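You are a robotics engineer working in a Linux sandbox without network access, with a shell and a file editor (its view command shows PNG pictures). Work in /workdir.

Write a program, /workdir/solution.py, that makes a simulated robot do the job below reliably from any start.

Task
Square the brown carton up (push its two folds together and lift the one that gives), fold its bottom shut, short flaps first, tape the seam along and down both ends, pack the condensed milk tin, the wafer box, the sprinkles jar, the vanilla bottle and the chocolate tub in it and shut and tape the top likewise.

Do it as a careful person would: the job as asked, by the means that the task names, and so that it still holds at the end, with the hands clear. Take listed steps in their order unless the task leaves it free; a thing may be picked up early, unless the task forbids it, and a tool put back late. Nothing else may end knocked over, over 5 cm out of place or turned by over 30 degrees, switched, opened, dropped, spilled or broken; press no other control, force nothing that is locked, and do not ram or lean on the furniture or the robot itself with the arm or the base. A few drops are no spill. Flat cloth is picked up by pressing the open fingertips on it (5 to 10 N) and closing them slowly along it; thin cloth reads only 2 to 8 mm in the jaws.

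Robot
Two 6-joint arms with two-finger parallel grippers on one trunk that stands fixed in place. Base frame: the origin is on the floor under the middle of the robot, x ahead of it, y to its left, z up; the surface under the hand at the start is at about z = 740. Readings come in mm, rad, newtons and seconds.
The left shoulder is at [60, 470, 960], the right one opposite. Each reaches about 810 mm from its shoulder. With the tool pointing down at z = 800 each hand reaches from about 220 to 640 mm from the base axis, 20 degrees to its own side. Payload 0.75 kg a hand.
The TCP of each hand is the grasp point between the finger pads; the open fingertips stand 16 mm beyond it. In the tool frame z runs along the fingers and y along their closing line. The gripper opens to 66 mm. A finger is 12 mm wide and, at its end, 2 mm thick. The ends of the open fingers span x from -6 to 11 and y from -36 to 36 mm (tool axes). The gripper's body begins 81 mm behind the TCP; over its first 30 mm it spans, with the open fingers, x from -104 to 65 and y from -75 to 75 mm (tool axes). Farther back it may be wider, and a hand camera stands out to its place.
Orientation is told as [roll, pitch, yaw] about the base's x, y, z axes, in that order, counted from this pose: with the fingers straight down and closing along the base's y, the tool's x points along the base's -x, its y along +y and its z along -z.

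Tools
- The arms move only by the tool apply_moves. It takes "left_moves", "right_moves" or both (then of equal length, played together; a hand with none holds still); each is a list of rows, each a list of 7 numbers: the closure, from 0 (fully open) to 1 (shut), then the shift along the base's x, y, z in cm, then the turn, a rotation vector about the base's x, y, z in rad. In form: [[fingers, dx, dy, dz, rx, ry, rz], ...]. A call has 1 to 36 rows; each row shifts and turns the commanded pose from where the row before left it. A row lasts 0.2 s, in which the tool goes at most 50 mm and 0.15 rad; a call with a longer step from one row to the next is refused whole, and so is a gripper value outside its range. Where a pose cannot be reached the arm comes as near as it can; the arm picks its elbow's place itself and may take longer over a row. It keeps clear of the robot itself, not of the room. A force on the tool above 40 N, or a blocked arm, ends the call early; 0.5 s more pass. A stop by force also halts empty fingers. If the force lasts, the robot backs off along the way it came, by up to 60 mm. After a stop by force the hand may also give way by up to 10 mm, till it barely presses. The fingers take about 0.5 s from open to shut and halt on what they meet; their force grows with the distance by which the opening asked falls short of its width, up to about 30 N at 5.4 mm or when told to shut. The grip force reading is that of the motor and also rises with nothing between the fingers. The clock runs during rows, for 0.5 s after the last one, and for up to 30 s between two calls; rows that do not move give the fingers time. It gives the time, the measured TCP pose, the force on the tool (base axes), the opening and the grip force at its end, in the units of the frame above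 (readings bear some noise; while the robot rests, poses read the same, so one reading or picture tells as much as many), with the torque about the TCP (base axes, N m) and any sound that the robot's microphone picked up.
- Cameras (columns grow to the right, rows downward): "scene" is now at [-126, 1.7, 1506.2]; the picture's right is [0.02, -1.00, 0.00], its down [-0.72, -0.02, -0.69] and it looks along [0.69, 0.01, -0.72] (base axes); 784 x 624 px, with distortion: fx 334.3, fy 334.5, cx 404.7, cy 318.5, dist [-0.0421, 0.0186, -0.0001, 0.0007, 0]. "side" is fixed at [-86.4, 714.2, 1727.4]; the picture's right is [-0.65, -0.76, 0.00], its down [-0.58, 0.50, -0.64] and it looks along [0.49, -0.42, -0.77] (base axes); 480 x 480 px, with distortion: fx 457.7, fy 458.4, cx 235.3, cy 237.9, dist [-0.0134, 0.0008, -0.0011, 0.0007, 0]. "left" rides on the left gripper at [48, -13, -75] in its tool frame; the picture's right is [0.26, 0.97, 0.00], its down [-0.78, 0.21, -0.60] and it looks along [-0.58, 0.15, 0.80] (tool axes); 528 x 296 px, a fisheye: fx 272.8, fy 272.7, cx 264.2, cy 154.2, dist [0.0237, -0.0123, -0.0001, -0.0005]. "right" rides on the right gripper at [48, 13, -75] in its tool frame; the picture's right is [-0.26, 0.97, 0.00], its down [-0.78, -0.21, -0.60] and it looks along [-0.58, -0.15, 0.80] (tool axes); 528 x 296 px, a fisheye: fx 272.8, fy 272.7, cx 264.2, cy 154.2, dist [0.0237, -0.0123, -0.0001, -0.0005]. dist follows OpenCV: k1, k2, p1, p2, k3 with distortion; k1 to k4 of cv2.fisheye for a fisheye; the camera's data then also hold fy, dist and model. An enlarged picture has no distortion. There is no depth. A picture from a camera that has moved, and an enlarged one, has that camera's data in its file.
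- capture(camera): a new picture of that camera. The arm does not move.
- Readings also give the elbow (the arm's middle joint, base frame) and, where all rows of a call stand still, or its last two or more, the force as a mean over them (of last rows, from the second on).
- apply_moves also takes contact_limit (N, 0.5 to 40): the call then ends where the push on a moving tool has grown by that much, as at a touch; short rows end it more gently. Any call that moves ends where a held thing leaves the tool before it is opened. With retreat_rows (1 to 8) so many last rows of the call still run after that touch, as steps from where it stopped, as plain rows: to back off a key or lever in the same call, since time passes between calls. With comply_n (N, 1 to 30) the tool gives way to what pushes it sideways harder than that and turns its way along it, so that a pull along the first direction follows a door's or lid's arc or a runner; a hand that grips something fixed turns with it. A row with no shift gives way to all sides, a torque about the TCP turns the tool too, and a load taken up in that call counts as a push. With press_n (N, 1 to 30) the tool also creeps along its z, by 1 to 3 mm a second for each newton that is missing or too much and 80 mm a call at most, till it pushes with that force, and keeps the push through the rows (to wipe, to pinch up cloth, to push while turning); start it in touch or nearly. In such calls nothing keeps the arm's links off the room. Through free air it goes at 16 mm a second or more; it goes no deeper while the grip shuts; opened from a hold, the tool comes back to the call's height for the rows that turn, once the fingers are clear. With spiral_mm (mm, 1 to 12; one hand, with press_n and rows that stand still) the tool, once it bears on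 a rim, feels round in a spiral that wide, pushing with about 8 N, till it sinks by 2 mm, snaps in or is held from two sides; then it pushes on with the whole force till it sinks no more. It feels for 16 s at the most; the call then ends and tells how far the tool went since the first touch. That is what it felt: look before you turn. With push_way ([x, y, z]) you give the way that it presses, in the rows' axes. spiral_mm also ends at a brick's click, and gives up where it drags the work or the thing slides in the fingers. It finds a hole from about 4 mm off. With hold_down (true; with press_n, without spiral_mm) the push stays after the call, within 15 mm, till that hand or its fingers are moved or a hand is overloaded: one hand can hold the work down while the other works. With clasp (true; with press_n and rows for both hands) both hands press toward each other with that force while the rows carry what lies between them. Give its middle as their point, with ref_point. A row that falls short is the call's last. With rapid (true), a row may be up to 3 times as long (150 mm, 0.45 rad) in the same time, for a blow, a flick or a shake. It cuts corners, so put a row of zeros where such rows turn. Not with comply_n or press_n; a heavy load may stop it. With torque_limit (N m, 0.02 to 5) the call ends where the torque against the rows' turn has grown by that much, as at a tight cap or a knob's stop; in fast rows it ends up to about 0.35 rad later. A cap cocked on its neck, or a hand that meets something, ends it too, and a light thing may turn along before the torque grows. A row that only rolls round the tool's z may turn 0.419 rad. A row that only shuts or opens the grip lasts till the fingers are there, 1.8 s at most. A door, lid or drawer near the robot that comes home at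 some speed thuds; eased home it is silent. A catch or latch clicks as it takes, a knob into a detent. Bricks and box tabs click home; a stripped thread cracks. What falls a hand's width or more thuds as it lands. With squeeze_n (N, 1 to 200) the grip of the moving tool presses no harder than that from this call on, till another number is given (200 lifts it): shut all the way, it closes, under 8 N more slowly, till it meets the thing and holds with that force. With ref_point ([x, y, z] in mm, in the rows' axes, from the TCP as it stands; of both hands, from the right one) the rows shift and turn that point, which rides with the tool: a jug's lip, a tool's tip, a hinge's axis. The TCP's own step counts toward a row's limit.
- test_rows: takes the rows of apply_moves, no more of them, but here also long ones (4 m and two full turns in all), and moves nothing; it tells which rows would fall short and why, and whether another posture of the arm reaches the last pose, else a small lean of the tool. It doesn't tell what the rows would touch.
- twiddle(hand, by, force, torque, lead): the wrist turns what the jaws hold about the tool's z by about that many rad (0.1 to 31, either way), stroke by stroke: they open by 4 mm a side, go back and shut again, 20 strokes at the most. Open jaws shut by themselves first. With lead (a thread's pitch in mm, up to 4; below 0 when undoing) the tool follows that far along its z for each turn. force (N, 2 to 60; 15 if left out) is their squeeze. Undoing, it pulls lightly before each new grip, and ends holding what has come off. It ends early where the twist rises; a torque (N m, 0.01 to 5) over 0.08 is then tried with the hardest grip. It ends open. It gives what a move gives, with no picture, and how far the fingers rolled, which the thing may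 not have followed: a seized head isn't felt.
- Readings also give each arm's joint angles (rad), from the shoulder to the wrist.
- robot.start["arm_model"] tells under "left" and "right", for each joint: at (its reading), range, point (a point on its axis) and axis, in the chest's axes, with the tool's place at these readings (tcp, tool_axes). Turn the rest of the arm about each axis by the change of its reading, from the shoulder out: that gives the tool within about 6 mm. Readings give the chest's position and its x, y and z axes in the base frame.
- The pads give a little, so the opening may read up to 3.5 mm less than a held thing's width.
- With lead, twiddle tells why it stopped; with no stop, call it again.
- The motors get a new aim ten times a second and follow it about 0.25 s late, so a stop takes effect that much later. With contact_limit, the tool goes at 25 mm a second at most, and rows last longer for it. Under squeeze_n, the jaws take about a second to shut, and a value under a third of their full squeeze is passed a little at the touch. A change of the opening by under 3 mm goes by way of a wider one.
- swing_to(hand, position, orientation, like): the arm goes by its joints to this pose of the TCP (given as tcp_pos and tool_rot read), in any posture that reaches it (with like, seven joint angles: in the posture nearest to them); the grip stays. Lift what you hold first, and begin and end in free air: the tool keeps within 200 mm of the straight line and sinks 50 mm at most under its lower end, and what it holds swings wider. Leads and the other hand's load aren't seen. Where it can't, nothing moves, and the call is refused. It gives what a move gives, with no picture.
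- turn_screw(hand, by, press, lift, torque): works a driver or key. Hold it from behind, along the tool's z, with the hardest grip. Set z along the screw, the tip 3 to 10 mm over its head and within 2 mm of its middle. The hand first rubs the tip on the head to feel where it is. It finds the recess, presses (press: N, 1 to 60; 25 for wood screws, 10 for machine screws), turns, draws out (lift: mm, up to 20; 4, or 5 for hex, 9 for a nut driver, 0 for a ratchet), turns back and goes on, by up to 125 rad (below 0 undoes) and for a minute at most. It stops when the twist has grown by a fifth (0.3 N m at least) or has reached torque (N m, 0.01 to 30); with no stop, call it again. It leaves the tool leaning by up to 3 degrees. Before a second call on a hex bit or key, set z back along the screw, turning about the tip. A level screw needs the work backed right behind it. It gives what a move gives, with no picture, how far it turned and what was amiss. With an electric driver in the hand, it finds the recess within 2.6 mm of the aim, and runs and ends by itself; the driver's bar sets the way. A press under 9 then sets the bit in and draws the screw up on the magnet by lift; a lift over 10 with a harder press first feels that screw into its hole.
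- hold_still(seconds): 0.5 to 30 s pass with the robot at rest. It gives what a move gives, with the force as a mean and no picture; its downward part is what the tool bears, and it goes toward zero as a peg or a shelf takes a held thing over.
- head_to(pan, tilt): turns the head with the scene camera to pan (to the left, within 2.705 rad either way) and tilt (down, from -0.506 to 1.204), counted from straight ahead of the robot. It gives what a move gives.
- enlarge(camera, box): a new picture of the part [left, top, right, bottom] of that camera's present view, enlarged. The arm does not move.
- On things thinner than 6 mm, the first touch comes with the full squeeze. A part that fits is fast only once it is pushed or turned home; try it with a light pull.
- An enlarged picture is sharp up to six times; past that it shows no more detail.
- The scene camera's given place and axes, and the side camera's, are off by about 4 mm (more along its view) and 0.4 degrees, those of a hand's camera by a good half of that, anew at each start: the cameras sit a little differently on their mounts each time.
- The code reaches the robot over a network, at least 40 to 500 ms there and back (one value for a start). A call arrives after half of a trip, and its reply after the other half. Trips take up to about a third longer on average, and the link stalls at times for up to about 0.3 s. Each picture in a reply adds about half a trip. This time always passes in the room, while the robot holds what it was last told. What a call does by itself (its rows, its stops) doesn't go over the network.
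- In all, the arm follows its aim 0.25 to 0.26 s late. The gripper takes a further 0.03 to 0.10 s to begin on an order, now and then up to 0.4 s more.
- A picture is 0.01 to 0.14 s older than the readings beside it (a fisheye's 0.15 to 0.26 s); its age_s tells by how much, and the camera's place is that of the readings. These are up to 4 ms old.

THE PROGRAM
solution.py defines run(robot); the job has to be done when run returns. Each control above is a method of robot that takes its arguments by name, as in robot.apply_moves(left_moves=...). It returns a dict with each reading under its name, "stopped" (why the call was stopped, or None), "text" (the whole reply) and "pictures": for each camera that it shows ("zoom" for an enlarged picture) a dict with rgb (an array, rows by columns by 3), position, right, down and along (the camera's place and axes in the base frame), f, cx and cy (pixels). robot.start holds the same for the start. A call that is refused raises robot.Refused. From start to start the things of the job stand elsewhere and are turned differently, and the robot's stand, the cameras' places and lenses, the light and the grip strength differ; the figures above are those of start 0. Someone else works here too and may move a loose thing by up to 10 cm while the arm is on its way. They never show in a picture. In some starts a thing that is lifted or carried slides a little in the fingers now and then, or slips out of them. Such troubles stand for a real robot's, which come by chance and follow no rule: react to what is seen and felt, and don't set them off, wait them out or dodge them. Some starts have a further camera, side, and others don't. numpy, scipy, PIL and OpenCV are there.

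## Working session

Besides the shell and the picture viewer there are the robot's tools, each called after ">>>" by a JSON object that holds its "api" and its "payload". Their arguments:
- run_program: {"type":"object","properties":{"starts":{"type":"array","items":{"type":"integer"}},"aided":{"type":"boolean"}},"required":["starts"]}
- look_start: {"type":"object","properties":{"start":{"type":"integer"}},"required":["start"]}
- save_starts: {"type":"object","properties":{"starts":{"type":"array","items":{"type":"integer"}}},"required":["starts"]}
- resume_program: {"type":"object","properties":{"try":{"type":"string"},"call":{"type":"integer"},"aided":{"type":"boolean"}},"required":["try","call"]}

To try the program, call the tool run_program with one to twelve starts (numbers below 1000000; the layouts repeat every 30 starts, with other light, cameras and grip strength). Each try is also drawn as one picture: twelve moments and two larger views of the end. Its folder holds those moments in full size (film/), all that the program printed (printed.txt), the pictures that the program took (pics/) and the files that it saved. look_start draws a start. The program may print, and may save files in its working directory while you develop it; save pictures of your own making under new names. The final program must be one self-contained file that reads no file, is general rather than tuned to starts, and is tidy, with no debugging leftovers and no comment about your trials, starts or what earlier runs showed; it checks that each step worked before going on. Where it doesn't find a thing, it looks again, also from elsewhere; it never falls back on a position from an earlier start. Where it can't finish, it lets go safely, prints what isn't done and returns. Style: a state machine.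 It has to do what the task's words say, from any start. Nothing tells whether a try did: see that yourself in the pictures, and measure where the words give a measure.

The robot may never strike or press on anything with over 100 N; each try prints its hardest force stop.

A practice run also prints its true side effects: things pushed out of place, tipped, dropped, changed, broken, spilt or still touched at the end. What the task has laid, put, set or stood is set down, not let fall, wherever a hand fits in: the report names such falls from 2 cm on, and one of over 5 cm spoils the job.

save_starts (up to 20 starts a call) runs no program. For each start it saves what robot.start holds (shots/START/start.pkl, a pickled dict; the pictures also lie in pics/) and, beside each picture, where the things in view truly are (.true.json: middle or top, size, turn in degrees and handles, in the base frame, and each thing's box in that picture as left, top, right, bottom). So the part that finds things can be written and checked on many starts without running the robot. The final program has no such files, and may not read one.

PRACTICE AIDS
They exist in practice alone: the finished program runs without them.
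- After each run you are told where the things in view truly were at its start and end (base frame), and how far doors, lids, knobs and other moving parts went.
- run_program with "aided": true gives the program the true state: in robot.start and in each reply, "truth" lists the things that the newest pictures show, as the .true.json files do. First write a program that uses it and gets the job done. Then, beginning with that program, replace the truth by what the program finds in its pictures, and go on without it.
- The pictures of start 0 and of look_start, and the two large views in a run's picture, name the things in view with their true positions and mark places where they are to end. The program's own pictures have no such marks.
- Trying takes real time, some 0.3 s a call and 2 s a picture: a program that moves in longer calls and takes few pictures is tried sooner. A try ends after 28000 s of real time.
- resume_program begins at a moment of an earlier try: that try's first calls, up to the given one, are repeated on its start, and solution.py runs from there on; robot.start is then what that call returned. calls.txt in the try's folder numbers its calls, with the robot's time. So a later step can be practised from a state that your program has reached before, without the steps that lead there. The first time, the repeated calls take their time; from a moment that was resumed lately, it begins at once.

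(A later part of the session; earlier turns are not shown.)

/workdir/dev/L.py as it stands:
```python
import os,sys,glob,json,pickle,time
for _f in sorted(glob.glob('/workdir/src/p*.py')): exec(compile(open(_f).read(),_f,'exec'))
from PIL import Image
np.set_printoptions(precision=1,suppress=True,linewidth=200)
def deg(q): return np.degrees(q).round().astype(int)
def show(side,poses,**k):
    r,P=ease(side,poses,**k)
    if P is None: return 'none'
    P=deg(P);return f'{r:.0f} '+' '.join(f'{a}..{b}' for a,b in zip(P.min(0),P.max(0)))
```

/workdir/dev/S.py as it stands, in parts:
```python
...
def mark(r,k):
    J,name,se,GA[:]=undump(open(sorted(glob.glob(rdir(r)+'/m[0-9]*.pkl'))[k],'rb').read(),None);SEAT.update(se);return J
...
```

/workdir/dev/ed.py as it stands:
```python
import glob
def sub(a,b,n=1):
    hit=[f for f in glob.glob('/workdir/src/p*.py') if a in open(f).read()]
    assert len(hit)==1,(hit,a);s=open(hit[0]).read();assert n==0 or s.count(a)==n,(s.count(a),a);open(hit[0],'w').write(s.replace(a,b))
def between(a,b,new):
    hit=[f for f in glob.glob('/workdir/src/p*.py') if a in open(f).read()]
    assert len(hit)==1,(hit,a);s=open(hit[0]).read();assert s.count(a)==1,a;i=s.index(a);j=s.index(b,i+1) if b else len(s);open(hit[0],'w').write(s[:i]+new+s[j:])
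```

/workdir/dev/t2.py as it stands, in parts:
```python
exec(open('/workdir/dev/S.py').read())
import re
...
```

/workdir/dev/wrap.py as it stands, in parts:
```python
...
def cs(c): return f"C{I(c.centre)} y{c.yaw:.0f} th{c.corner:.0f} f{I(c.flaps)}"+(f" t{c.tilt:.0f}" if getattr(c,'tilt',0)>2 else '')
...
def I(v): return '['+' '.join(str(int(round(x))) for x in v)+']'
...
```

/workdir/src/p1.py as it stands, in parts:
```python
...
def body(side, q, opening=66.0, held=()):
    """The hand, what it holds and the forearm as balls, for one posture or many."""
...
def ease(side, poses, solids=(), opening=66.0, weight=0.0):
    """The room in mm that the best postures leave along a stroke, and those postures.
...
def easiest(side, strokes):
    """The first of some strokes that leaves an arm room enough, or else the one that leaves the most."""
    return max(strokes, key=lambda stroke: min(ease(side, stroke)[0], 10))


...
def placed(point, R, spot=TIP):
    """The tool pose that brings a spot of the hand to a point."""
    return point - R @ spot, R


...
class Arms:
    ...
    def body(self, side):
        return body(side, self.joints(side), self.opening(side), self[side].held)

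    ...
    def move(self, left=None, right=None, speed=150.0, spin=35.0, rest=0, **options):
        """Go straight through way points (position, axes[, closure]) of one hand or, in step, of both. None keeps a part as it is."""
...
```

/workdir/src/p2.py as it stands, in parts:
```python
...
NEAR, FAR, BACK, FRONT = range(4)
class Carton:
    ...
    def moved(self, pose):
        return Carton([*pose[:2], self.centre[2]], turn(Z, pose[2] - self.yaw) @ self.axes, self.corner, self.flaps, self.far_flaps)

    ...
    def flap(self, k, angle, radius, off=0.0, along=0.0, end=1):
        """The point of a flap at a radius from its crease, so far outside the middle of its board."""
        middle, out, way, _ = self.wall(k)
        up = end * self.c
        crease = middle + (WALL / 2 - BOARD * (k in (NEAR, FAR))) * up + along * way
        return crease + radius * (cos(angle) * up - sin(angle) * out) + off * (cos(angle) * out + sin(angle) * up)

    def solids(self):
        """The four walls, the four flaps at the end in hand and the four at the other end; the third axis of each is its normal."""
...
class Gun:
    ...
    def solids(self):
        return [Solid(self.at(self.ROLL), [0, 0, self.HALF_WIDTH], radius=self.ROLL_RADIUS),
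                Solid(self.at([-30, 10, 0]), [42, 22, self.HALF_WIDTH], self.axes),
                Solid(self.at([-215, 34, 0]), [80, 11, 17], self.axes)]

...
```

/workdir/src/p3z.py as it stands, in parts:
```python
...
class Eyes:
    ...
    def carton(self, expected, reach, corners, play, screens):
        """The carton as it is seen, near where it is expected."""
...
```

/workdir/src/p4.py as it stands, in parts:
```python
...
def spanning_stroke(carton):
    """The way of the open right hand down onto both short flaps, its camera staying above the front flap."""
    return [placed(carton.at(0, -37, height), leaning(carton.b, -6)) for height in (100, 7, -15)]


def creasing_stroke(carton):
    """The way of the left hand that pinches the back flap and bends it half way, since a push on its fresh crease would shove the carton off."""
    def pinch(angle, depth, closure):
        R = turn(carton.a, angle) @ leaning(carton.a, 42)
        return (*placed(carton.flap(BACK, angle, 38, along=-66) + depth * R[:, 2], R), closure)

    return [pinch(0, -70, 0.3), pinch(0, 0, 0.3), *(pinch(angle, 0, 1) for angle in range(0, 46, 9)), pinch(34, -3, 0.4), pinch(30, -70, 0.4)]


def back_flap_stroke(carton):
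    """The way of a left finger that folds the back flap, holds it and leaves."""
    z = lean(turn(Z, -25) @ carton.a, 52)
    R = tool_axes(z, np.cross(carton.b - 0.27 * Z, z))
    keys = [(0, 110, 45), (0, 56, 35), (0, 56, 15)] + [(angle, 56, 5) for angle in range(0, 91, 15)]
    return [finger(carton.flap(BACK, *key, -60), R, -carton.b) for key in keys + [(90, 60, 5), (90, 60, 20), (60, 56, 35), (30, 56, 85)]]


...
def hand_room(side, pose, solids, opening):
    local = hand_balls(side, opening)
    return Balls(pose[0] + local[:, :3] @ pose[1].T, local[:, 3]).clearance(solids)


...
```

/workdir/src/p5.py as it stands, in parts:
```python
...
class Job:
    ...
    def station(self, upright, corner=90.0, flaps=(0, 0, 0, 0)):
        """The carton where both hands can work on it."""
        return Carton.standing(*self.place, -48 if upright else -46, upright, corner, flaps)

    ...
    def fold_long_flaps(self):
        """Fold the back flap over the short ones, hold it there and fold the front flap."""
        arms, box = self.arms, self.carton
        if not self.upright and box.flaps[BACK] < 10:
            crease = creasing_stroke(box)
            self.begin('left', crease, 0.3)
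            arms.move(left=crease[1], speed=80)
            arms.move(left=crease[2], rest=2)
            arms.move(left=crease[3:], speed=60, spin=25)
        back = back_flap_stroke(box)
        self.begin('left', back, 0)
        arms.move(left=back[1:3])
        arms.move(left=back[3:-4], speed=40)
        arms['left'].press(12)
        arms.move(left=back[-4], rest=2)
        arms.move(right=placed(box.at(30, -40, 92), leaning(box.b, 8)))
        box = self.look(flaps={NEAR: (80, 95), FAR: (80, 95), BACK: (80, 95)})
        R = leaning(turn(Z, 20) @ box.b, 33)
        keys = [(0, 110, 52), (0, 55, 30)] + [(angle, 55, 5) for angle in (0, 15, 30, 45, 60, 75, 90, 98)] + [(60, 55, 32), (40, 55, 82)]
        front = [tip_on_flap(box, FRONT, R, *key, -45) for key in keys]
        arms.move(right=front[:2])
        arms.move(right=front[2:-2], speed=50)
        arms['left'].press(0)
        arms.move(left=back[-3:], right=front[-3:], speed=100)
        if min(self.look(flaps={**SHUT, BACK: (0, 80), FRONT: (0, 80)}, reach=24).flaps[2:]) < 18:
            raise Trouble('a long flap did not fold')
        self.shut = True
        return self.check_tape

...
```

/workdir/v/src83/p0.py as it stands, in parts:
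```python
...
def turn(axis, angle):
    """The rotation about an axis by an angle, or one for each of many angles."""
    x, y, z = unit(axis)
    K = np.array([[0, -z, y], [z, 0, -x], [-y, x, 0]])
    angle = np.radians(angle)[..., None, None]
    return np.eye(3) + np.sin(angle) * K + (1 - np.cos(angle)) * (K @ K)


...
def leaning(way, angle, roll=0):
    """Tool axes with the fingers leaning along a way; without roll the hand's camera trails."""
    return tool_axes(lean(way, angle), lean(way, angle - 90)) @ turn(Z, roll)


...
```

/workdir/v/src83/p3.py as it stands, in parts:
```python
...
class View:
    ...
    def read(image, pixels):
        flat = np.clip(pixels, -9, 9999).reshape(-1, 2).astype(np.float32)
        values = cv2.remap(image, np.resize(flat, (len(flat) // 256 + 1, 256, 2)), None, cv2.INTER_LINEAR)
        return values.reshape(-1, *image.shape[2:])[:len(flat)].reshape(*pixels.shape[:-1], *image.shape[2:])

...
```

>>> {"api": "run_program", "payload": {"starts": [121,122,124,125,128,131], "aided": true}}

```text
start 121: the program ran to its end; ended at 1291 s after 561 calls; force stops 0; side effects: none; picture: runs/086_start121/film.png
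truly, at the start (base frame, mm): brown carton middle [422.0, -45.0, 742.0], turned -80.0 degrees; condensed milk tin middle [437.0, 136.0, 773.0], turned -3.0 degrees; brown carton inside top [373.0, -54.0, 818.0], turned -80.0 degrees; wafer box middle [653.0, 193.0, 780.0], turned -96.0 degrees; sprinkles jar middle [348.0, 119.0, 777.0], turned 158.0 degrees; vanilla bottle middle [570.0, 190.0, 781.0], turned 19.0 degrees; chocolate tub middle [590.0, 112.0, 767.0], turned -88.0 degrees; brown carton left bottom flap middle [329.0, -37.0, 748.0], turned to 0.0 degrees (shut 90.0, open 0.0); brown carton front bottom flap middle [330.0, -62.0, 742.0], turned to 0.0 degrees (shut 90.0, open 0.0); brown carton back bottom flap middle [356.0, -209.0, 751.0], turned to 0.0 degrees (shut 90.0, open 0.0); brown carton left wall middle [417.0, -20.0, 748.0], turned to 2.0 degrees (shut 90.0, open 0.0); brown carton back wall middle [449.0, -193.0, 751.0], turned to 178.0 degrees (shut 90.0, open 0.0); avocado wedge middle [382.0, 306.0, 756.0], turned -84.0 degrees; coil spring middle [473.0, 276.0, 762.0], turned -90.0 degrees; crank paddle middle [510.0, 356.0, 800.0], turned 0.0 degrees; avocado cube middle [382.0, 364.0, 756.0], turned -96.0 degrees
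truly, at the end (base frame, mm): brown carton middle [459.0, -101.0, 797.0], turned -44.0 degrees; condensed milk tin middle [357.0, -162.0, 780.0], turned 153.0 degrees; brown carton inside top [406.0, -156.0, 748.0], turned -44.0 degrees; wafer box middle [424.0, -207.0, 787.0], turned 36.0 degrees; sprinkles jar middle [464.0, -153.0, 785.0], turned 103.0 degrees; vanilla bottle middle [359.0, -108.0, 788.0], turned 149.0 degrees; chocolate tub middle [401.0, -115.0, 774.0], turned -118.0 degrees; push pop tube middle [369.0, -622.0, 777.0], turned -90.0 degrees; push pop lid middle [361.0, -536.0, 749.0], turned -90.0 degrees; avocado cube middle [382.0, 364.0, 756.0], turned -96.0 degrees; avocado wedge middle [382.0, 306.0, 756.0], turned -84.0 degrees; blue tasting dish middle [382.0, 335.0, 744.0], turned -90.0 degrees; plunger middle [380.0, -740.0, 780.0], turned -90.0 degrees; push pop tube middle [451.0, -622.0, 777.0], turned -90.0 degrees; push pop lid middle [448.0, -536.0, 749.0], turned -90.0 degrees; crank paddle middle [510.0, 356.0, 800.0], turned 0.0 degrees
truly, parts that move: brown carton left bottom flap turns from 90 (shut) to 0 (open) degrees: 0 at the start, 0 to 101.3 on the way, 89.7 at the end; brown carton front bottom flap turns from 90 (shut) to 0 (open) degrees: 0 at the start, -3.5 to 90.4 on the way, 90 at the end; brown carton back bottom flap turns from 90 (shut) to 0 (open) degrees: 0 at the start, -9.8 to 90.6 on the way, 90 at the end; brown carton left wall turns from 90 (shut) to 0 (open) degrees: 2 at the start, 2 to 94.5 on the way, 87.4 at the end; brown carton back wall turns from 90 (shut) to 0 (open) degrees: 178 at the start, 85.5 to 178 on the way, 92.6 at the end; brown carton left top flap turns from 90 (shut) to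 0 (open) degrees: 0 at the start, -63.4 to 100 on the way, 90 at the end; brown carton front top flap turns from 90 (shut) to 0 (open) degrees: 0 at the start, -60.5 to 90.6 on the way, 90.3 at the end; brown carton back top flap turns from 90 (shut) to 0 (open) degrees: 0 at the start, -61.6 to 90.3 on the way, 90.2 at the end

start 122: the program ran to its end; ended at 1067 s after 546 calls; force stops 0; side effects: none; picture: runs/086_start122/film.png
truly, at the start (base frame, mm): brown carton middle [381.0, -77.0, 742.0], turned -119.0 degrees; condensed milk tin middle [355.0, 120.0, 773.0], turned 112.0 degrees; brown carton inside top [338.0, -53.0, 818.0], turned -119.0 degrees; wafer box middle [512.0, 211.0, 780.0], turned 154.0 degrees; sprinkles jar middle [463.0, 132.0, 777.0], turned -156.0 degrees; vanilla bottle middle [530.0, 5.0, 781.0], turned 55.0 degrees; chocolate tub middle [623.0, 128.0, 767.0], turned 0.0 degrees; brown carton left wall middle [393.0, -55.0, 748.0], turned to 2.0 degrees (shut 90.0, open 0.0); brown carton left bottom flap middle [314.0, -12.0, 748.0], turned to 0.0 degrees (shut 90.0, open 0.0); brown carton front bottom flap middle [299.0, -32.0, 742.0], turned to 0.0 degrees (shut 90.0, open 0.0); brown carton back wall middle [309.0, -208.0, 751.0], turned to 178.0 degrees (shut 90.0, open 0.0); brown carton back bottom flap middle [227.0, -163.0, 751.0], turned to 0.0 degrees (shut 90.0, open 0.0); brown carton left top flap middle [472.0, -98.0, 748.0], turned to 0.0 degrees (shut 90.0, open 0.0); brown carton front top flap middle [463.0, -122.0, 742.0], turned to 0.0 degrees (shut 90.0, open 0.0); brown carton back top flap middle [391.0, -254.0, 751.0], turned to 0.0 degrees (shut 90.0, open 0.0);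 coil spring middle [373.0, 226.0, 762.0], turned -90.0 degrees
truly, at the end (base frame, mm): brown carton middle [453.0, -102.0, 797.0], turned -48.0 degrees; condensed milk tin middle [346.0, -158.0, 780.0], turned 135.0 degrees; brown carton inside top [397.0, -154.0, 748.0], turned -48.0 degrees; wafer box middle [410.0, -208.0, 787.0], turned -138.0 degrees; sprinkles jar middle [456.0, -158.0, 785.0], turned 83.0 degrees; vanilla bottle middle [350.0, -106.0, 788.0], turned 73.0 degrees; chocolate tub middle [397.0, -110.0, 774.0], turned -111.0 degrees; push pop lid middle [261.0, -586.0, 749.0], turned -90.0 degrees; crank paddle middle [410.0, 306.0, 800.0], turned 0.0 degrees; yellow pudding basin middle [415.0, 460.0, 776.0], turned -90.0 degrees; push pop lid middle [348.0, -586.0, 749.0], turned -90.0 degrees; avocado cube middle [282.0, 314.0, 756.0], turned -96.0 degrees; push pop tube middle [269.0, -672.0, 777.0], turned -90.0 degrees; push pop tube middle [351.0, -672.0, 777.0], turned -90.0 degrees; green tape gun middle [430.0, -456.0, 769.0], turned 8.0 degrees; blue tasting dish middle [282.0, 285.0, 744.0], turned -90.0 degrees
truly, parts that move: brown carton left wall turns from 90 (shut) to 0 (open) degrees: 2 at the start, 2 to 94.1 on the way, 87.4 at the end; brown carton left bottom flap turns from 90 (shut) to 0 (open) degrees: 0 at the start, 0 to 99.9 on the way, 89.7 at the end; brown carton front bottom flap turns from 90 (shut) to 0 (open) degrees: 0 at the start, -3.9 to 90.3 on the way, 90 at the end; brown carton back wall turns from 90 (shut) to 0 (open) degrees: 178 at the start, 85.9 to 178 on the way, 92.6 at the end; brown carton back bottom flap turns from 90 (shut) to 0 (open) degrees: 0 at the start, -10.5 to 90.6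 on the way, 90 at the end; brown carton left top flap turns from 90 (shut) to 0 (open) degrees: 0 at the start, -61.6 to 100.3 on the way, 90 at the end; brown carton front top flap turns from 90 (shut) to 0 (open) degrees: 0 at the start, -61.2 to 90.6 on the way, 90.3 at the end; brown carton back top flap turns from 90 (shut) to 0 (open) degrees: 0 at the start, -61.9 to 90.3 on the way, 90.2 at the end

start 124: the program ran to its end; ended at 1270 s after 629 calls; force stops 0; side effects: none; picture: runs/086_start124/film.png
truly, at the start (base frame, mm): condensed milk tin middle [616.0, 27.0, 773.0], turned -166.0 degrees; brown carton inside top [396.0, -139.0, 818.0], turned -83.0 degrees; wafer box middle [464.0, 30.0, 780.0], turned -160.0 degrees; sprinkles jar middle [337.0, 57.0, 777.0], turned 23.0 degrees; vanilla bottle middle [476.0, 100.0, 781.0], turned -160.0 degrees; chocolate tub middle [603.0, 128.0, 767.0], turned -123.0 degrees; brown carton left bottom flap middle [353.0, -119.0, 748.0], turned to 0.0 degrees (shut 90.0, open 0.0); yellow pudding basin middle [465.0, 410.0, 776.0], turned -90.0 degrees; brown carton front bottom flap middle [352.0, -144.0, 742.0], turned to 0.0 degrees (shut 90.0, open 0.0); brown carton left wall middle [442.0, -108.0, 748.0], turned to 2.0 degrees (shut 90.0, open 0.0); brown carton back bottom flap middle [371.0, -293.0, 751.0], turned to 0.0 degrees (shut 90.0, open 0.0); brown carton right bottom flap middle [378.0, -318.0, 744.0], turned to -0.0 degrees (shut 90.0, open 0.0); brown carton back wall middle [464.0, -281.0, 751.0], turned to 178.0 degrees (shut 90.0, open 0.0); brown carton left top flap middle [531.0, -96.0, 748.0], turned to 0.0 degrees (shut 90.0, open 0.0); brown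 carton right wall middle [468.0, -306.0, 744.0], turned to 2.0 degrees (shut 90.0, open 0.0); brown carton front top flap middle [538.0, -121.0, 742.0], turned to 0.0 degrees (shut 90.0, open 0.0)
truly, at the end (base frame, mm): brown carton middle [456.0, -129.0, 797.0], turned -51.0 degrees; condensed milk tin middle [340.0, -182.0, 780.0], turned -133.0 degrees; brown carton inside top [397.0, -178.0, 748.0], turned -51.0 degrees; wafer box middle [406.0, -233.0, 787.0], turned 30.0 degrees; sprinkles jar middle [450.0, -186.0, 785.0], turned -12.0 degrees; vanilla bottle middle [352.0, -127.0, 788.0], turned -154.0 degrees; chocolate tub middle [396.0, -135.0, 774.0], turned 174.0 degrees; push pop lid middle [311.0, -636.0, 749.0], turned -90.0 degrees; green tape gun middle [423.0, -485.0, 769.0], turned 8.0 degrees; yellow pudding basin middle [465.0, 410.0, 776.0], turned -90.0 degrees; avocado cube middle [332.0, 264.0, 756.0], turned -96.0 degrees; push pop lid middle [398.0, -636.0, 749.0], turned -90.0 degrees; push pop tube middle [319.0, -722.0, 777.0], turned -90.0 degrees; crank paddle middle [460.0, 256.0, 800.0], turned 0.0 degrees; push pop tube middle [401.0, -722.0, 777.0], turned -90.0 degrees; blue tasting dish middle [332.0, 235.0, 744.0], turned -90.0 degrees
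truly, parts that move: brown carton left bottom flap turns from 90 (shut) to 0 (open) degrees: 0 at the start, 0 to 100.9 on the way, 89.7 at the end; brown carton front bottom flap turns from 90 (shut) to 0 (open) degrees: 0 at the start, -3.8 to 90.4 on the way, 90 at the end; brown carton left wall turns from 90 (shut) to 0 (open) degrees: 2 at the start, 2 to 94.2 on the way, 87.5 at the end; brown carton back bottom flap turns from 90 (shut) to 0 (open) degrees: 0 at the start, -9 to 90.6 on the way, 90 at the end; brown carton right bottom flap turns from 90 (shut) to 0 (open) degrees: -0 at the start, -0.4 to 100.8 on the way, 89.7 at the end; brown carton back wall turns from 90 (shut) to 0 (open) degrees: 178 at the start, 85.8 to 178 on the way, 92.5 at the end; brown carton left top flap turns from 90 (shut) to 0 (open) degrees: 0 at the start, -61.8 to 100.8 on the way, 90 at the end; brown carton right wall turns from 90 (shut) to 0 (open) degrees: 2 at the start, 2 to 94.2 on the way, 87.5 at the end

start 125: the program ran to its end; ended at 1191 s after 618 calls; force stops 0; side effects: none; picture: runs/086_start125/film.png
truly, at the start (base frame, mm): brown carton middle [410.0, -136.0, 742.0], turned -95.0 degrees; condensed milk tin middle [325.0, 78.0, 773.0], turned 58.0 degrees; brown carton inside top [360.0, -132.0, 818.0], turned -95.0 degrees; wafer box middle [528.0, 45.0, 780.0], turned 49.0 degrees; sprinkles jar middle [619.0, 125.0, 777.0], turned -88.0 degrees; vanilla bottle middle [428.0, 112.0, 781.0], turned -23.0 degrees; chocolate tub middle [539.0, 144.0, 767.0], turned -91.0 degrees; brown carton back bottom flap middle [303.0, -277.0, 751.0], turned to 0.0 degrees (shut 90.0, open 0.0); brown carton back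 wall middle [397.0, -285.0, 751.0], turned to 178.0 degrees (shut 90.0, open 0.0); brown carton front bottom flap middle [316.0, -128.0, 742.0], turned to 0.0 degrees (shut 90.0, open 0.0); brown carton left bottom flap middle [322.0, -103.0, 748.0], turned to 0.0 degrees (shut 90.0, open 0.0); brown carton left wall middle [412.0, -111.0, 748.0], turned to 2.0 degrees (shut 90.0, open 0.0); brown carton back top flap middle [490.0, -293.0, 751.0], turned to 0.0 degrees (shut 90.0, open 0.0); brown carton front top flap middle [503.0, -144.0, 742.0], turned to 0.0 degrees (shut 90.0, open 0.0); brown carton left top flap middle [501.0, -119.0, 748.0], turned to 0.0 degrees (shut 90.0, open 0.0); yellow pudding basin middle [465.0, 410.0, 776.0], turned -90.0 degrees
truly, at the end (base frame, mm): brown carton middle [461.0, -122.0, 797.0], turned -49.0 degrees; condensed milk tin middle [351.0, -179.0, 780.0], turned 175.0 degrees; brown carton inside top [404.0, -173.0, 748.0], turned -49.0 degrees; wafer box middle [412.0, -230.0, 787.0], turned -149.0 degrees; sprinkles jar middle [461.0, -178.0, 785.0], turned 4.0 degrees; vanilla bottle middle [355.0, -122.0, 788.0], turned 123.0 degrees; chocolate tub middle [402.0, -131.0, 774.0], turned 72.0 degrees; push pop lid middle [311.0, -636.0, 749.0], turned -90.0 degrees; yellow pudding basin middle [465.0, 410.0, 776.0], turned -90.0 degrees; avocado cube middle [332.0, 264.0, 756.0], turned -96.0 degrees; push pop lid middle [398.0, -636.0, 749.0], turned -90.0 degrees; push pop tube middle [319.0, -722.0, 777.0], turned -90.0 degrees; green tape gun middle [453.0, -482.0, 769.0], turned 9.0 degrees; crank paddle middle [460.0, 256.0, 800.0], turned 0.0 degrees; push pop tube middle [401.0, -722.0, 777.0], turned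 -90.0 degrees; blue tasting dish middle [332.0, 235.0, 744.0], turned -90.0 degrees
truly, parts that move: brown carton back bottom flap turns from 90 (shut) to 0 (open) degrees: 0 at the start, -10.2 to 90.3 on the way, 90 at the end; brown carton back wall turns from 90 (shut) to 0 (open) degrees: 178 at the start, 86.5 to 178 on the way, 92.6 at the end; brown carton front bottom flap turns from 90 (shut) to 0 (open) degrees: 0 at the start, -3.9 to 90.3 on the way, 90 at the end; brown carton left bottom flap turns from 90 (shut) to 0 (open) degrees: 0 at the start, 0 to 99.7 on the way, 89.7 at the end; brown carton left wall turns from 90 (shut) to 0 (open) degrees: 2 at the start, 2 to 93.5 on the way, 87.4 at the end; brown carton back top flap turns from 90 (shut) to 0 (open) degrees: 0 at the start, -61.6 to 90.3 on the way, 90.2 at the end; brown carton front top flap turns from 90 (shut) to 0 (open) degrees: 0 at the start, -59.8 to 90.6 on the way, 90.3 at the end; brown carton left top flap turns from 90 (shut) to 0 (open) degrees: 0 at the start, -62.4 to 100.6 on the way, 90 at the end

start 128: the program ran to its end; ended at 1198 s after 518 calls; force stops 0; side effects: none; picture: runs/086_start128/film.png
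truly, at the start (base frame, mm): condensed milk tin middle [304.0, 96.0, 773.0], turned -144.0 degrees; brown carton inside top [388.0, -107.0, 818.0], turned -96.0 degrees; wafer box middle [575.0, 195.0, 780.0], turned 0.0 degrees; sprinkles jar middle [483.0, 151.0, 777.0], turned -40.0 degrees; vanilla bottle middle [411.0, 142.0, 781.0], turned 134.0 degrees; chocolate tub middle [557.0, 86.0, 767.0], turned -101.0 degrees; brown carton left bottom flap middle [351.0, -78.0, 748.0], turned to 0.0 degrees (shut 90.0, open 0.0); brown carton front bottom flap middle [344.0, -102.0, 742.0], turned to 0.0 degrees (shut 90.0, open 0.0); brown carton back bottom flap middle [329.0, -251.0, 751.0], turned to 0.0 degrees (shut 90.0, open 0.0); brown carton left wall middle [440.0, -87.0, 748.0], turned to 2.0 degrees (shut 90.0, open 0.0); brown carton right bottom flap middle [330.0, -277.0, 744.0], turned to -0.0 degrees (shut 90.0, open 0.0); brown carton back wall middle [422.0, -261.0, 751.0], turned to 178.0 degrees (shut 90.0, open 0.0); brown carton right wall middle [419.0, -287.0, 744.0], turned to 2.0 degrees (shut 90.0, open 0.0); brown carton left top flap middle [530.0, -97.0, 748.0], turned to 0.0 degrees (shut 90.0, open 0.0); brown carton front top flap middle [531.0, -122.0, 742.0], turned to 0.0 degrees (shut 90.0, open 0.0); brown carton back top flap middle [515.0, -271.0, 751.0], turned to 0.0 degrees (shut 90.0, open 0.0)
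truly, at the end (base frame, mm): brown carton middle [458.0, -118.0, 797.0], turned -47.0 degrees; condensed milk tin middle [350.0, -179.0, 780.0], turned -171.0 degrees; brown carton inside top [402.0, -171.0, 748.0], turned -47.0 degrees; wafer box middle [415.0, -227.0, 787.0], turned -136.0 degrees; sprinkles jar middle [459.0, -174.0, 785.0], turned 163.0 degrees; vanilla bottle middle [355.0, -123.0, 788.0], turned 8.0 degrees; chocolate tub middle [400.0, -128.0, 774.0], turned 2.0 degrees; push pop lid middle [261.0, -586.0, 749.0], turned -90.0 degrees; crank paddle middle [410.0, 306.0, 800.0], turned 0.0 degrees; yellow pudding basin middle [415.0, 460.0, 776.0], turned -90.0 degrees; push pop lid middle [348.0, -586.0, 749.0], turned -90.0 degrees; avocado cube middle [282.0, 314.0, 756.0], turned -96.0 degrees; push pop tube middle [269.0, -672.0, 777.0], turned -90.0 degrees; push pop tube middle [351.0, -672.0, 777.0], turned -90.0 degrees; green tape gun middle [420.0, -454.0, 769.0], turned 4.0 degrees; blue tasting dish middle [282.0, 285.0, 744.0], turned -90.0 degrees
truly, parts that move: brown carton left bottom flap turns from 90 (shut) to 0 (open) degrees: 0 at the start, 0 to 100.1 on the way, 89.7 at the end; brown carton front bottom flap turns from 90 (shut) to 0 (open) degrees: 0 at the start, -3.7 to 90.3 on the way, 90 at the end; brown carton back bottom flap turns from 90 (shut) to 0 (open) degrees: 0 at the start, -10.3 to 90.6 on the way, 90 at the end; brown carton left wall turns from 90 (shut) to 0 (open) degrees: 2 at the start, 2 to 93.8 on the way, 87.5 at the end; brown carton right bottom flap turns from 90 (shut) to 0 (open) degrees: -0 at the start, -0 to 100.6 on the way, 89.7 at the end; brown carton back wall turns from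 90 (shut) to 0 (open) degrees: 178 at the start, 86.2 to 178 on the way, 92.5 at the end; brown carton right wall turns from 90 (shut) to 0 (open) degrees: 2 at the start, 2 to 93.8 on the way, 87.5 at the end; brown carton left top flap turns from 90 (shut) to 0 (open) degrees: 0 at the start, -60.5 to 101 on the way, 90 at the end

start 131: the program ran to its end; ended at 1169 s after 483 calls; force stops 0; side effects: none; picture: runs/086_start131/film.png
truly, at the start (base frame, mm): brown carton middle [400.0, -90.0, 742.0], turned -90.0 degrees; condensed milk tin middle [292.0, 112.0, 773.0], turned -81.0 degrees; brown carton inside top [350.0, -90.0, 818.0], turned -90.0 degrees; wafer box middle [597.0, 111.0, 780.0], turned 174.0 degrees; sprinkles jar middle [511.0, 80.0, 777.0], turned -172.0 degrees; vanilla bottle middle [431.0, 137.0, 781.0], turned -118.0 degrees; chocolate tub middle [588.0, 171.0, 767.0], turned -94.0 degrees; coil spring middle [373.0, 226.0, 762.0], turned -90.0 degrees; crank paddle middle [410.0, 306.0, 800.0], turned 0.0 degrees; lock knob middle [427.0, 226.0, 761.0], turned -90.0 degrees; brown carton left bottom flap middle [310.0, -65.0, 748.0], turned to 0.0 degrees (shut 90.0, open 0.0); brown carton front bottom flap middle [306.0, -90.0, 742.0], turned to 0.0 degrees (shut 90.0, open 0.0); brown carton left wall middle [400.0, -65.0, 748.0], turned to 2.0 degrees (shut 90.0, open 0.0); oak peg board middle [400.0, 278.0, 757.0], turned -90.0 degrees; avocado wedge middle [282.0, 256.0, 756.0], turned -84.0 degrees; brown carton back bottom flap middle [306.0, -240.0, 751.0], turned to 0.0 degrees (shut 90.0, open 0.0)
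truly, at the end (base frame, mm): brown carton middle [464.0, -114.0, 797.0], turned -49.0 degrees; condensed milk tin middle [358.0, -170.0, 780.0], turned 51.0 degrees; brown carton inside top [406.0, -165.0, 748.0], turned -49.0 degrees; wafer box middle [418.0, -220.0, 787.0], turned 42.0 degrees; sprinkles jar middle [466.0, -171.0, 785.0], turned 66.0 degrees; vanilla bottle middle [359.0, -116.0, 788.0], turned 114.0 degrees; chocolate tub middle [403.0, -125.0, 774.0], turned -32.0 degrees; push pop lid middle [261.0, -586.0, 749.0], turned -90.0 degrees; crank paddle middle [410.0, 306.0, 800.0], turned 0.0 degrees; yellow pudding basin middle [415.0, 460.0, 776.0], turned -90.0 degrees; push pop lid middle [348.0, -586.0, 749.0], turned -90.0 degrees; push pop tube middle [269.0, -672.0, 777.0], turned -90.0 degrees; avocado cube middle [282.0, 314.0, 756.0], turned -96.0 degrees; push pop tube middle [351.0, -672.0, 777.0], turned -90.0 degrees; green tape gun middle [435.0, -456.0, 769.0], turned 10.0 degrees; push pop lid middle [435.0, -586.0, 749.0], turned -90.0 degrees
truly, parts that move: brown carton left bottom flap turns from 90 (shut) to 0 (open) degrees: 0 at the start, 0 to 100.7 on the way, 89.7 at the end; brown carton front bottom flap turns from 90 (shut) to 0 (open) degrees: 0 at the start, -3.7 to 90.3 on the way, 90 at the end; brown carton left wall turns from 90 (shut) to 0 (open) degrees: 2 at the start, 2 to 93.6 on the way, 87.4 at the end; brown carton back bottom flap turns from 90 (shut) to 0 (open) degrees: 0 at the start, -10.6 to 90.6 on the way, 90 at the end; brown carton back wall turns from 90 (shut) to 0 (open) degrees: 178 at the start, 86.4 to 178 on the way, 92.6 at the end; brown carton right bottom flap turns from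 90 (shut) to 0 (open) degrees: -0 at the start, -0.2 to 101.4 on the way, 89.7 at the end; brown carton left top flap turns from 90 (shut) to 0 (open) degrees: 0 at the start, -61 to 100.7 on the way, 90 at the end; brown carton right wall turns from 90 (shut) to 0 (open) degrees: 2 at the start, 2 to 93.6 on the way, 87.4 at the end
```

```bash
cd /workdir; dev/pr 86 'TROUBLE|FAIL|why|finish|centre|!|at_hand'; grep -h refused runs/086_*/printed.txt | cut -c1-420; cat /tmp/dry_a0.txt /tmp/dry_a1.txt | sed -E 's/[a-z_]+\([^)]*\) ?//g; s/ t[0-9]+ cpu.*//' > /tmp/A;  sed -E 's/[a-z_]+\([^)]*\) ?//g; s/ t[0-9]+ cpu.*//' /tmp/dry_b.txt > /tmp/B; diff /tmp/A /tmp/B | grep '^[<>]' | sort -k2,2n -s; grep -o 'fold_long_flaps([^)]*)' /tmp/dry_b.txt | sort | uniq -c
```

```text
== 121
 at_hand 34 None [17 -83 0]
 TROUBLE pack the chocolate tub is not where it was tub[-17 83 0]t0
53 finish t1291 C[406 -156 797] y-44 th90 f[90 90 90 90] tin[8 3 0]t0 box[9 4 0]t0 jar[7 5 0]t0 bottle[6 3 0]t0 tub[6 4 0]t0
== 122
 look16 0.41 [1 1 0 0] [0 0 23 0] !
 at_hand 30 None [23 -72 0]
 TROUBLE pack the chocolate tub is not where it was tub[-23 72 0]t0
 look38 0.35 [1 0 0 0] [-1 10 0 0] !
 look41 0.35 [2 -1 0 -3] [-26 2 0 1] !
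 look43 0.38 [2 1 1 -3] [0 0 28 -2] !
52 finish t1067 C[397 -155 797] y-47 th90 f[90 90 90 90] tin[-2 10 0]t0 box[-2 9 0]t0 jar[-2 10 0]t0 bottle[-3 9 0]t0 tub[-4 10 0]t0
== 124
 at_hand 36 [-1 3 0] [8 0 0]
 look47 0.26 [0 1 0 0] [0 0 -58 -53] !
52 centre t1142 C[399 -177 797] y-50 th93 f[90 90 90 90] tin[-3 -7 0]t0 box[-7 -12 0]t0 jar[-4 -16 0]t0 bottle[1 -7 0]t0 tub[0 -11 0]t0
 look48 0.28 [1 1 0 0] [0 0 -25 0] !
59 finish t1270 C[399 -180 797] y-51 th93 f[90 90 90 90] tin[-3 -11 0]t0 box[-7 -16 0]t0 jar[-4 -20 0]t0 bottle[2 -11 0]t0 tub[0 -15 0]t0
== 125
 look12 0.06 [20 17 -16 0] [17 -3 69 -1] !
 TROUBLE fold_long_flaps the carton is not as expected
 look14 0.42 [1 0 -1 0] [0 -45 0 1] !
 look15 0.40 [1 0 0 0] [-16 -45 -1 -1] !
13 centre t278 C[407 -178 871] y-44 th87 f[63 92 11 -1]
 why ow 3 (row 3: the arm can't take that pose from this posture; short by 22.0 mm and 0.035 rad)
 TROUBLE tape right hand out of reach, approached as far as the arm can: row 3 (row 3: the arm can't take that pos gun@[0 1 -4]
 at_hand 12 [2 -3 0] [0 -1 0]
 look41 0.41 [0 0 0 -1] [0 0 38 0] !
 look42 0.34 [-1 0 0 -1] [1 -2 38 0] !
 look43 0.41 [-1 1 0 -1] [-7 0 38 0] !
 look44 0.45 [-1 1 0 0] [-4 1 38 0] !
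 look46 0.45 [1 -1 0 0] [0 0 27 2] !
 look50 0.31 [1 0 0 0] [0 0 -25 0] !
62 finish t1191 C[405 -174 797] y-50 th93 f[90 90 90 90] tin[5 -2 0]t0 box[4 -2 0]t0 jar[5 -3 0]t0 bottle[4 -3 0]t0 tub[4 -2 0]t0
== 128
 at_hand 5 None [-67 -14 0]
 TROUBLE pack the condensed milk tin is not where it was tin[67 14 0]t0
49 finish t1198 C[404 -172 797] y-48 th93 f[90 90 90 90] tin[5 1 0]t0 box[4 1 0]t0
== 131
45 finish t1169 C[407 -165 797] y-50 th92 f[90 90 90 90] tin[3 3 0]t0
   refused right it found no way there; nothing moved [  23.7   -1.   124.   -71.6   14.4 -101.8] [   4.2    3.5  142.6  -60.8  -11.9 -115.7]
   refused right it found no way there; nothing moved [  23.9   -6.7  138.   -64.3   21.1 -114.5] [ -13.5   -0.3  151.5  -64.5  -18.  -125.2]
   refused right it found no way there; nothing moved [ -14.3    1.1  144.6  -55.8  -17.6 -129.8] [   9.9  -13.5  126.6  -45.2   19.2 -127.3]
   refused right it found no way there; nothing moved [ -13.9    1.4  144.1  -55.8  -17.3 -129.7] [  10.1  -13.1  126.   -45.2   19.6 -127.2]
   refused right it found no way there; nothing moved [ 22.1  -5.7 124.8 -94.9  15.2 -83.2] [ -5.7 -13.7 148.4 -97.  -14.1 -87.4]
   refused right it found no way there; nothing moved [ 22.1  -6.1 125.3 -94.9  15.1 -83.2] [ -5.7 -13.8 148.5 -97.  -14.1 -87.4]
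   refused right it found no way there; nothing moved [ -1.5  -7.3 152.6 -79.2 -12.2 -97.4] [  9.1 -11.1 129.6 -77.2  13.6 -94.6]
   refused right it found no way there; nothing moved [ -2.4  -6.9 152.1 -80.6 -13.  -97.4] [  5.5  -2.7 125.2 -80.4  14.3 -90.9]
   refused right it found no way there; nothing moved [-10.5  -6.  137.7 -80.1 -15.  -94.9] [  4.6  -9.7 117.8 -60.2  17.7 -97.6]
< 1 l-jar0 l-tin0 | l-box5 r-box10 l-jar0 r-jar10 l-tub15 r-tub10 l-tin0 r-tin15 l-bottle0 r-bottle10
> 1 l-jar0 l-tin0 | l-box5 r-box10 l-jar0 r-jar10 l-tub15 r-tub10 l-tin0 r-tin10 l-bottle0 r-bottle10
< 4 l-jar0 l-box10 | r-jar10 l-tin40 r-tin10 l-box0 r-box5 l-bottle0 r-bottle10 l-tub40 r-tub5
> 4 l-jar0 l-box10 | r-jar10 l-box0 r-box5 l-bottle0 r-bottle5 l-tub40 r-tub5 l-tin60 r-tin10
< 6 l-tin0 l-jar0 | r-tin15 l-box22 r-box10 l-jar0 r-jar10 l-bottle30 r-bottle10 l-tub0 r-tub10
> 6 l-tin0 l-jar0 | r-tin10 l-box22 r-box10 l-jar0 r-jar10 l-bottle30 r-bottle10 l-tub0 r-tub10
< 10 l-jar0 l-tin0 | r-jar10 l-tin0 r-tin10 l-box0 r-box10 l-bottle30 r-bottle10 l-tub0 r-tub5
> 10 l-jar0 l-tin0 | r-jar10 l-box0 r-box10 l-bottle30 r-bottle5 l-tin0 r-tin10 l-tub0 r-tub5
< 12 l-tin0 l-box40 l-bottle60 | r-tin10 l-box22 r-box10 l-jar30 r-jar10 l-bottle0 r-bottle10 l-tub5 r-tub5
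> 12 l-tin0 l-box40 l-bottle50 | r-tin10 l-box22 r-box10 l-jar30 r-jar10 l-bottle0 r-bottle10 l-tub5 r-tub5
< 20 l-tin0 l-jar0 | l-box5 r-box10 l-tub30 r-tub10 l-tin0 r-tin15 l-jar0 r-jar10 l-bottle0 r-bottle15
> 20 l-tin0 l-jar0 | l-box5 r-box10 l-tub30 r-tub10 l-tin0 r-tin10 l-jar0 r-jar10 l-bottle0 r-bottle10
< 22 l-jar0 l-tin0 | r-tin15 l-jar10 r-jar10 l-box22 r-box10 l-bottle5 r-bottle10 l-tub0 r-tub5
> 22 l-jar0 l-tin0 | r-tin10 l-jar10 r-jar10 l-box22 r-box10 l-bottle5 r-bottle10 l-tub0 r-tub5
< 23 l-jar10 r-box30 l-tin0 l-bottle5 | r-bottle5 l-tin0 r-tin5 l-box30 r-box5 l-jar0 r-jar10 l-tub22 r-tub5
> 23 l-jar10 l-box40 l-tin0 l-bottle5 | r-bottle5 l-tin0 r-tin5 l-box30 r-box10 l-jar0 r-jar10 l-tub22 r-tub5
< 25 l-box0 l-tin0
> 25 l-box0 l-tin0 | l-jar10 r-jar10 l-tin15 r-tin15 l-box0 r-box10 l-bottle10 r-bottle10 l-tub15 r-tub5
< 26 r-box30 l-tin0 l-bottle0 l-jar0
> 26 r-box30 l-tin0 l-bottle0 l-jar0 | r-bottle5 l-tin0 r-tin5 l-box0 r-box0 l-jar0 r-jar10 l-tub10 r-tub5
< 27
> 27 | r-tin10 l-box10 r-box5 l-jar0 r-jar10 l-bottle30 r-bottle10 l-tub0 r-tub5
< 28 l-jar0
> 28 l-jar0 | r-tin5 l-box5 r-box0 l-jar0 r-jar10 l-bottle40 r-bottle10 l-tub22 r-tub5
< 29 r-bottle22 l-jar0
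> 29 r-bottle22 l-jar0 | r-bottle10 l-tin0 r-tin5 l-box30 r-box0 l-jar0 r-jar10 l-tub0 r-tub5
```

```bash
cd /workdir && grep -n "fold_long\|fold_short\|fold_second" runs/086_start125/log.txt | cut -c1-130 | head -26; grep -B3 -A6 'TROUBLE tape' runs/086_start125/printed.txt | cut -c1-260; grep -c refused runs/086_*/printed.txt
```

```text
48:203 fold_second_flap r:e[2 1 0] o66 C[400 -173 871] y-43 th83 f[47 0 2 -4]
49:208 fold_second_flap r:e[2 2 1] o66 C[403 -174 871] y-47 th87 f[46 71 -2 -1]
50:210 fold_second_flap l:e[-2 -1 -1] o66 C[403 -174 871] y-47 th87 f[46 71 -2 -1]
51:212 fold_short_flaps r:e[2 -1 1] o66 C[403 -174 871] y-47 th87 f[46 71 -2 -1]
52:213 fold_short_flaps l:e[-1 1 -1] o66 C[403 -174 871] y-47 th87 f[46 71 -2 -1]
53:214 fold_short_flaps l:e[-2 -1 0] o66 r:e[1 -1 -3] o66 C[403 -174 871] y-47 th87 f[46 71 -2 -1]
54:216 fold_short_flaps l:e[1 -1 13] o66 r:e[1 -2 0] o66 C[404 -174 871] y-47 th87 f[75 73 -2 -2]
55:218 fold_short_flaps r:e[4 -3 3] o65 C[397 -175 871] y-48 th87 f[96 99 -2 -2]
56:220 fold_short_flaps l:e[0 -1 -2] o66 C[397 -176 871] y-48 th87 f[97 100 -2 -2]
57:223 fold_long_flaps l:e[0 -1 0] o47 C[396 -176 871] y-48 th87 f[97 101 -2 -2]
58:224 fold_long_flaps l:e[1 0 1] o47 C[396 -176 871] y-48 th87 f[97 101 -2 -2]
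59:226 fold_long_flaps l:e[2 -2 1] o3 C[396 -176 871] y-48 th87 f[97 101 -1 -2]
60:230 fold_long_flaps l:e[1 -1 -2] o39 C[393 -174 871] y-47 th87 f[98 103 14 -2]
61:234 fold_long_flaps l:e[2 3 0] o66 C[393 -174 871] y-47 th87 f[98 103 14 -1]
62:235 fold_long_flaps l:e[0 3 -2] o66 C[393 -174 871] y-47 th87 f[98 103 14 -1]
63:239 fold_long_flaps l:e[9 2 10] o66 C[367 -194 871] y-29 th87 f[94 105 18 -1]
64:240 fold_long_flaps l:e[7 5 -8] o66 C[364 -200 871] y-25 th87 f[94 105 11 -1]
65:241 fold_long_flaps r:e[-1 0 -2] o66 C[362 -205 871] y-23 th87 f[63 93 11 -1]
73:281 fold_short_flaps l:e[1 1 -2] o66 C[407 -178 871] y-44 th87 f[63 92 11 -1]
74:291 fold_short_flaps r:e[0 0 1] o66 C[407 -178 871] y-44 th87 f[63 92 11 -1]
75:292 fold_short_flaps l:e[-1 -2 -1] o66 r:e[0 0 -1] o66 C[407 -178 871] y-44 th87 f[63 92 11 -1]
76:295 fold_short_flaps l:e[2 0 3] o66 r:e[0 1 -1] o66 C[407 -178 871] y-44 th87 f[86 88 11 -1]
77:297 fold_short_flaps r:e[0 1 3] o66 C[407 -178 871] y-44 th87 f[98 97 11 -1]
78:299 fold_short_flaps l:e[0 0 -1] o66 C[406 -178 871] y-44 th87 f[99 98 11 -1]
79:302 fold_long_flaps l:e[1 -1 0] o66 C[406 -178 871] y-44 th87 f[99 99 11 -1]
80:303 fold_long_flaps l:e[0 -4 2] o66 C[406 -178 871] y-44 th87 f[99 99 11 -1]
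   gun 0.46 [ 0.  -1.9  0.3]   hold 0.3 [  0.4   0.7 -11.5] 55 gun@[1 2 -4]18 take_gun t342  gun@[1 2 -4]
   refused right it found no way there; nothing moved [ -14.3    1.1  144.6  -55.8  -17.6 -129.8] [   9.9  -13.5  126.6  -45.2   19.2 -127.3]
   why ow 3 (row 3: the arm can't take that pose from this posture; short by 22.0 mm and 0.035 rad)
   TROUBLE tape right hand out of reach, approached as far as the arm can: row 3 (row 3: the arm can't take that pos gun@[0 1 -4]
19 tape t345 C[411 -178 871] y-44 th87 f[90 90 90 90] gun@[0 1 -4]
20 recover t377 C[411 -179 871] y-44 th87 f[85 89 55 53]
21 check_tape t377 C[411 -179 871] y-44 th87 f[85 89 40 53]
22 hold_long_flaps t386 C[411 -180 871] y-44 th87 f[90 90 90 90]
   gun 0.47 [ 1.5 -1.5  0.2]   hold 0.31 [ -1.2   0.  -14. ] 56 gun@[-2 1 -6]23 take_gun t406  gun@[-2 1 -6]
   refused right it found no way there; nothing moved [ -13.9    1.4  144.1  -55.8  -17.3 -129.7] [  10.1  -13.1  126.   -45.2   19.6 -127.2]
runs/086_start121/printed.txt:1
runs/086_start122/printed.txt:0
runs/086_start124/printed.txt:1
runs/086_start125/printed.txt:4
runs/086_start128/printed.txt:2
runs/086_start131/printed.txt:1
```

```bash
cd /workdir && ls runs/086_start125/m* | head -14 | tail -7; cat > /tmp/t.py <<'E'
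exec(open('/workdir/dev/S.py').read())
J=mark('86_125',10);print(cs(J.carton))
def crease(carton,tilt,r,along,end):
    def pinch(angle, depth, closure):
        R = turn(carton.a, angle) @ leaning(carton.a, tilt)
        return (*placed(carton.flap(BACK, angle, r, along=along) + depth * R[:, 2], R), closure)
    return [pinch(0, -70, 0.3), pinch(0, 0, 0.3), *(pinch(angle, 0, 1) for angle in np.linspace(0, end, 9)), pinch(end-18, -3, 0.5), pinch(end-24, -70, 0.5)]
for tilt in (55,62,70,78):
  for r,along in ((45,-72),(52,-74)):
    out=[]
    for y,off in ((-170,(0,0,0)),(-170,(12,-14,4)),(-170,(-14,-12,-4)),(-100,(0,0,0)),(-100,(-14,12,-4)),(-100,(12,14,4))):
        J.place=381-y/8,y;box=J.station(False,87,(98,98,0,-1));box=box.moved(box.pose+off)
        st=crease(box,tilt,r,along,72)
        qr=ease('right',spanning_stroke(box))[1][-1]
        e,path=ease('left',st,[body('right',qr)],20)
        out.append(f'{e:.0f}'+('' if path is None else f'/{np.degrees(path[:,4]).min():.0f}'))
        if off==(0,0,0) and y==-170:
            S=box.solids();cl=[[hand_room('left',w[:2],[S[k]],max(3,66*(1-w[2]))) for k in (0,4,7)] for w in st[-3:-1]];p0=path
    print(tilt,r,along,*out,np.round(cl).tolist(),I(np.degrees(p0[0])) if p0 is not None else '',I(np.degrees(p0[-4])) if p0 is not None else '')
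print(I(np.degrees(ease('left',back_flap_stroke(box))[1][0])),I(np.degrees(J.arms['left'].q)))
E
python3 /tmp/t.py
```

```text
runs/086_start125/m07_fold_first_flap_183.8.pkl
runs/086_start125/m08_fold_second_flap_198.8.pkl
runs/086_start125/m09_fold_short_flaps_209.7.pkl
runs/086_start125/m10_fold_long_flaps_220.3.pkl
runs/086_start125/m11_recover_241.4.pkl
runs/086_start125/m12_raise_flaps_254.8.pkl
runs/086_start125/m13_centre_254.8.pkl
C[390 -172 872] y-47 th87 f[95 102 -2 -2]
55 45 -72 23/20 23/25 20/18 10/13 3/8 14/15 [[3.0, 2.0, 8.0], [10.0, 10.0, 19.0]] [63 14 95 -39 22 47] [77 45 69 -86 60 42]
55 52 -74 23/21 23/26 21/19 11/13 4/9 15/16 [[5.0, 5.0, 15.0], [15.0, 14.0, 24.0]] [63 13 95 -38 23 45] [78 45 68 -85 60 41]
62 45 -72 12/14 22/20 6/11 6/10 -1/6 12/14 [[2.0, 2.0, 17.0], [8.0, 8.0, 26.0]] [64 13 102 -77 16 85] [76 42 77 -96 54 52]
62 52 -74 13/14 23/20 7/11 6/10 -2/6 12/14 [[5.0, 5.0, 22.0], [13.0, 12.0, 31.0]] [64 12 102 -73 16 81] [77 42 77 -95 55 51]
70 45 -72 19/18 25/21 13/14 23/20 14/19 28/23 [[1.0, 2.0, 31.0], [6.0, 6.0, 39.0]] [64 13 109 -124 21 132] [74 39 85 -110 49 64]
70 52 -74 18/17 25/21 12/14 22/19 16/18 26/22 [[4.0, 4.0, 34.0], [11.0, 10.0, 43.0]] [64 12 109 -121 20 130] [75 39 85 -109 50 63]
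78 45 -72 37/28 40/30 27/26 20/33 42/-56 28/35 [[1.0, 1.0, 47.0], [4.0, 5.0, 55.0]] [65 16 114 -144 33 153] [72 38 91 -126 47 78]
78 52 -74 36/27 37/29 29/25 21/32 37/-56 30/34 [[3.0, 4.0, 49.0], [8.0, 8.0, 57.0]] [65 15 114 -143 32 152] [73 37 91 -125 48 76]
[36 15 89 43 37 -30] [74 15 93 -60 27 71]
```

```bash
cd /workdir && cat > /tmp/e.py <<'E'
exec(open('/workdir/dev/ed.py').read())
between('def creasing_stroke(','def back_flap_stroke','''def creasing_stroke(carton, tilt):
    """The way of the left hand that pinches the back flap and creases it, since a push on the upright flap would shove the empty carton off."""
    def pinch(angle, depth, closure):
        R = turn(carton.a, angle) @ leaning(carton.a, tilt)
        return (*placed(carton.flap(BACK, angle, 49, along=-71) + depth * R[:, 2], R), closure)

    return [pinch(0, -60, 0.3), pinch(0, 0, 0.3), *(pinch(angle, 0, 1) for angle in range(0, 73, 9)), pinch(56, -3, 0.5), pinch(50, -60, 0.5)]


''')
sub("crease = creasing_stroke(box)","crease = easiest('left', [creasing_stroke(box, tilt) for tilt in (70, 76, 55)])")
sub("            arms.move(left=crease[3:], speed=60, spin=25)\n","            for w in crease[3:-1]: arms.move(left=w, speed=60, spin=25)  #D\n            crease[3:-1] = []  #D\n            arms.move(left=crease[3:], speed=60, spin=25)\n")
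E
python3 /tmp/e.py; dev/mk "STOP=('check_tape','recover')" 86_125 10
```

```text
086_start125 m10_fold_long_flaps_220.3.pkl ['124', '220.3', 's']
```

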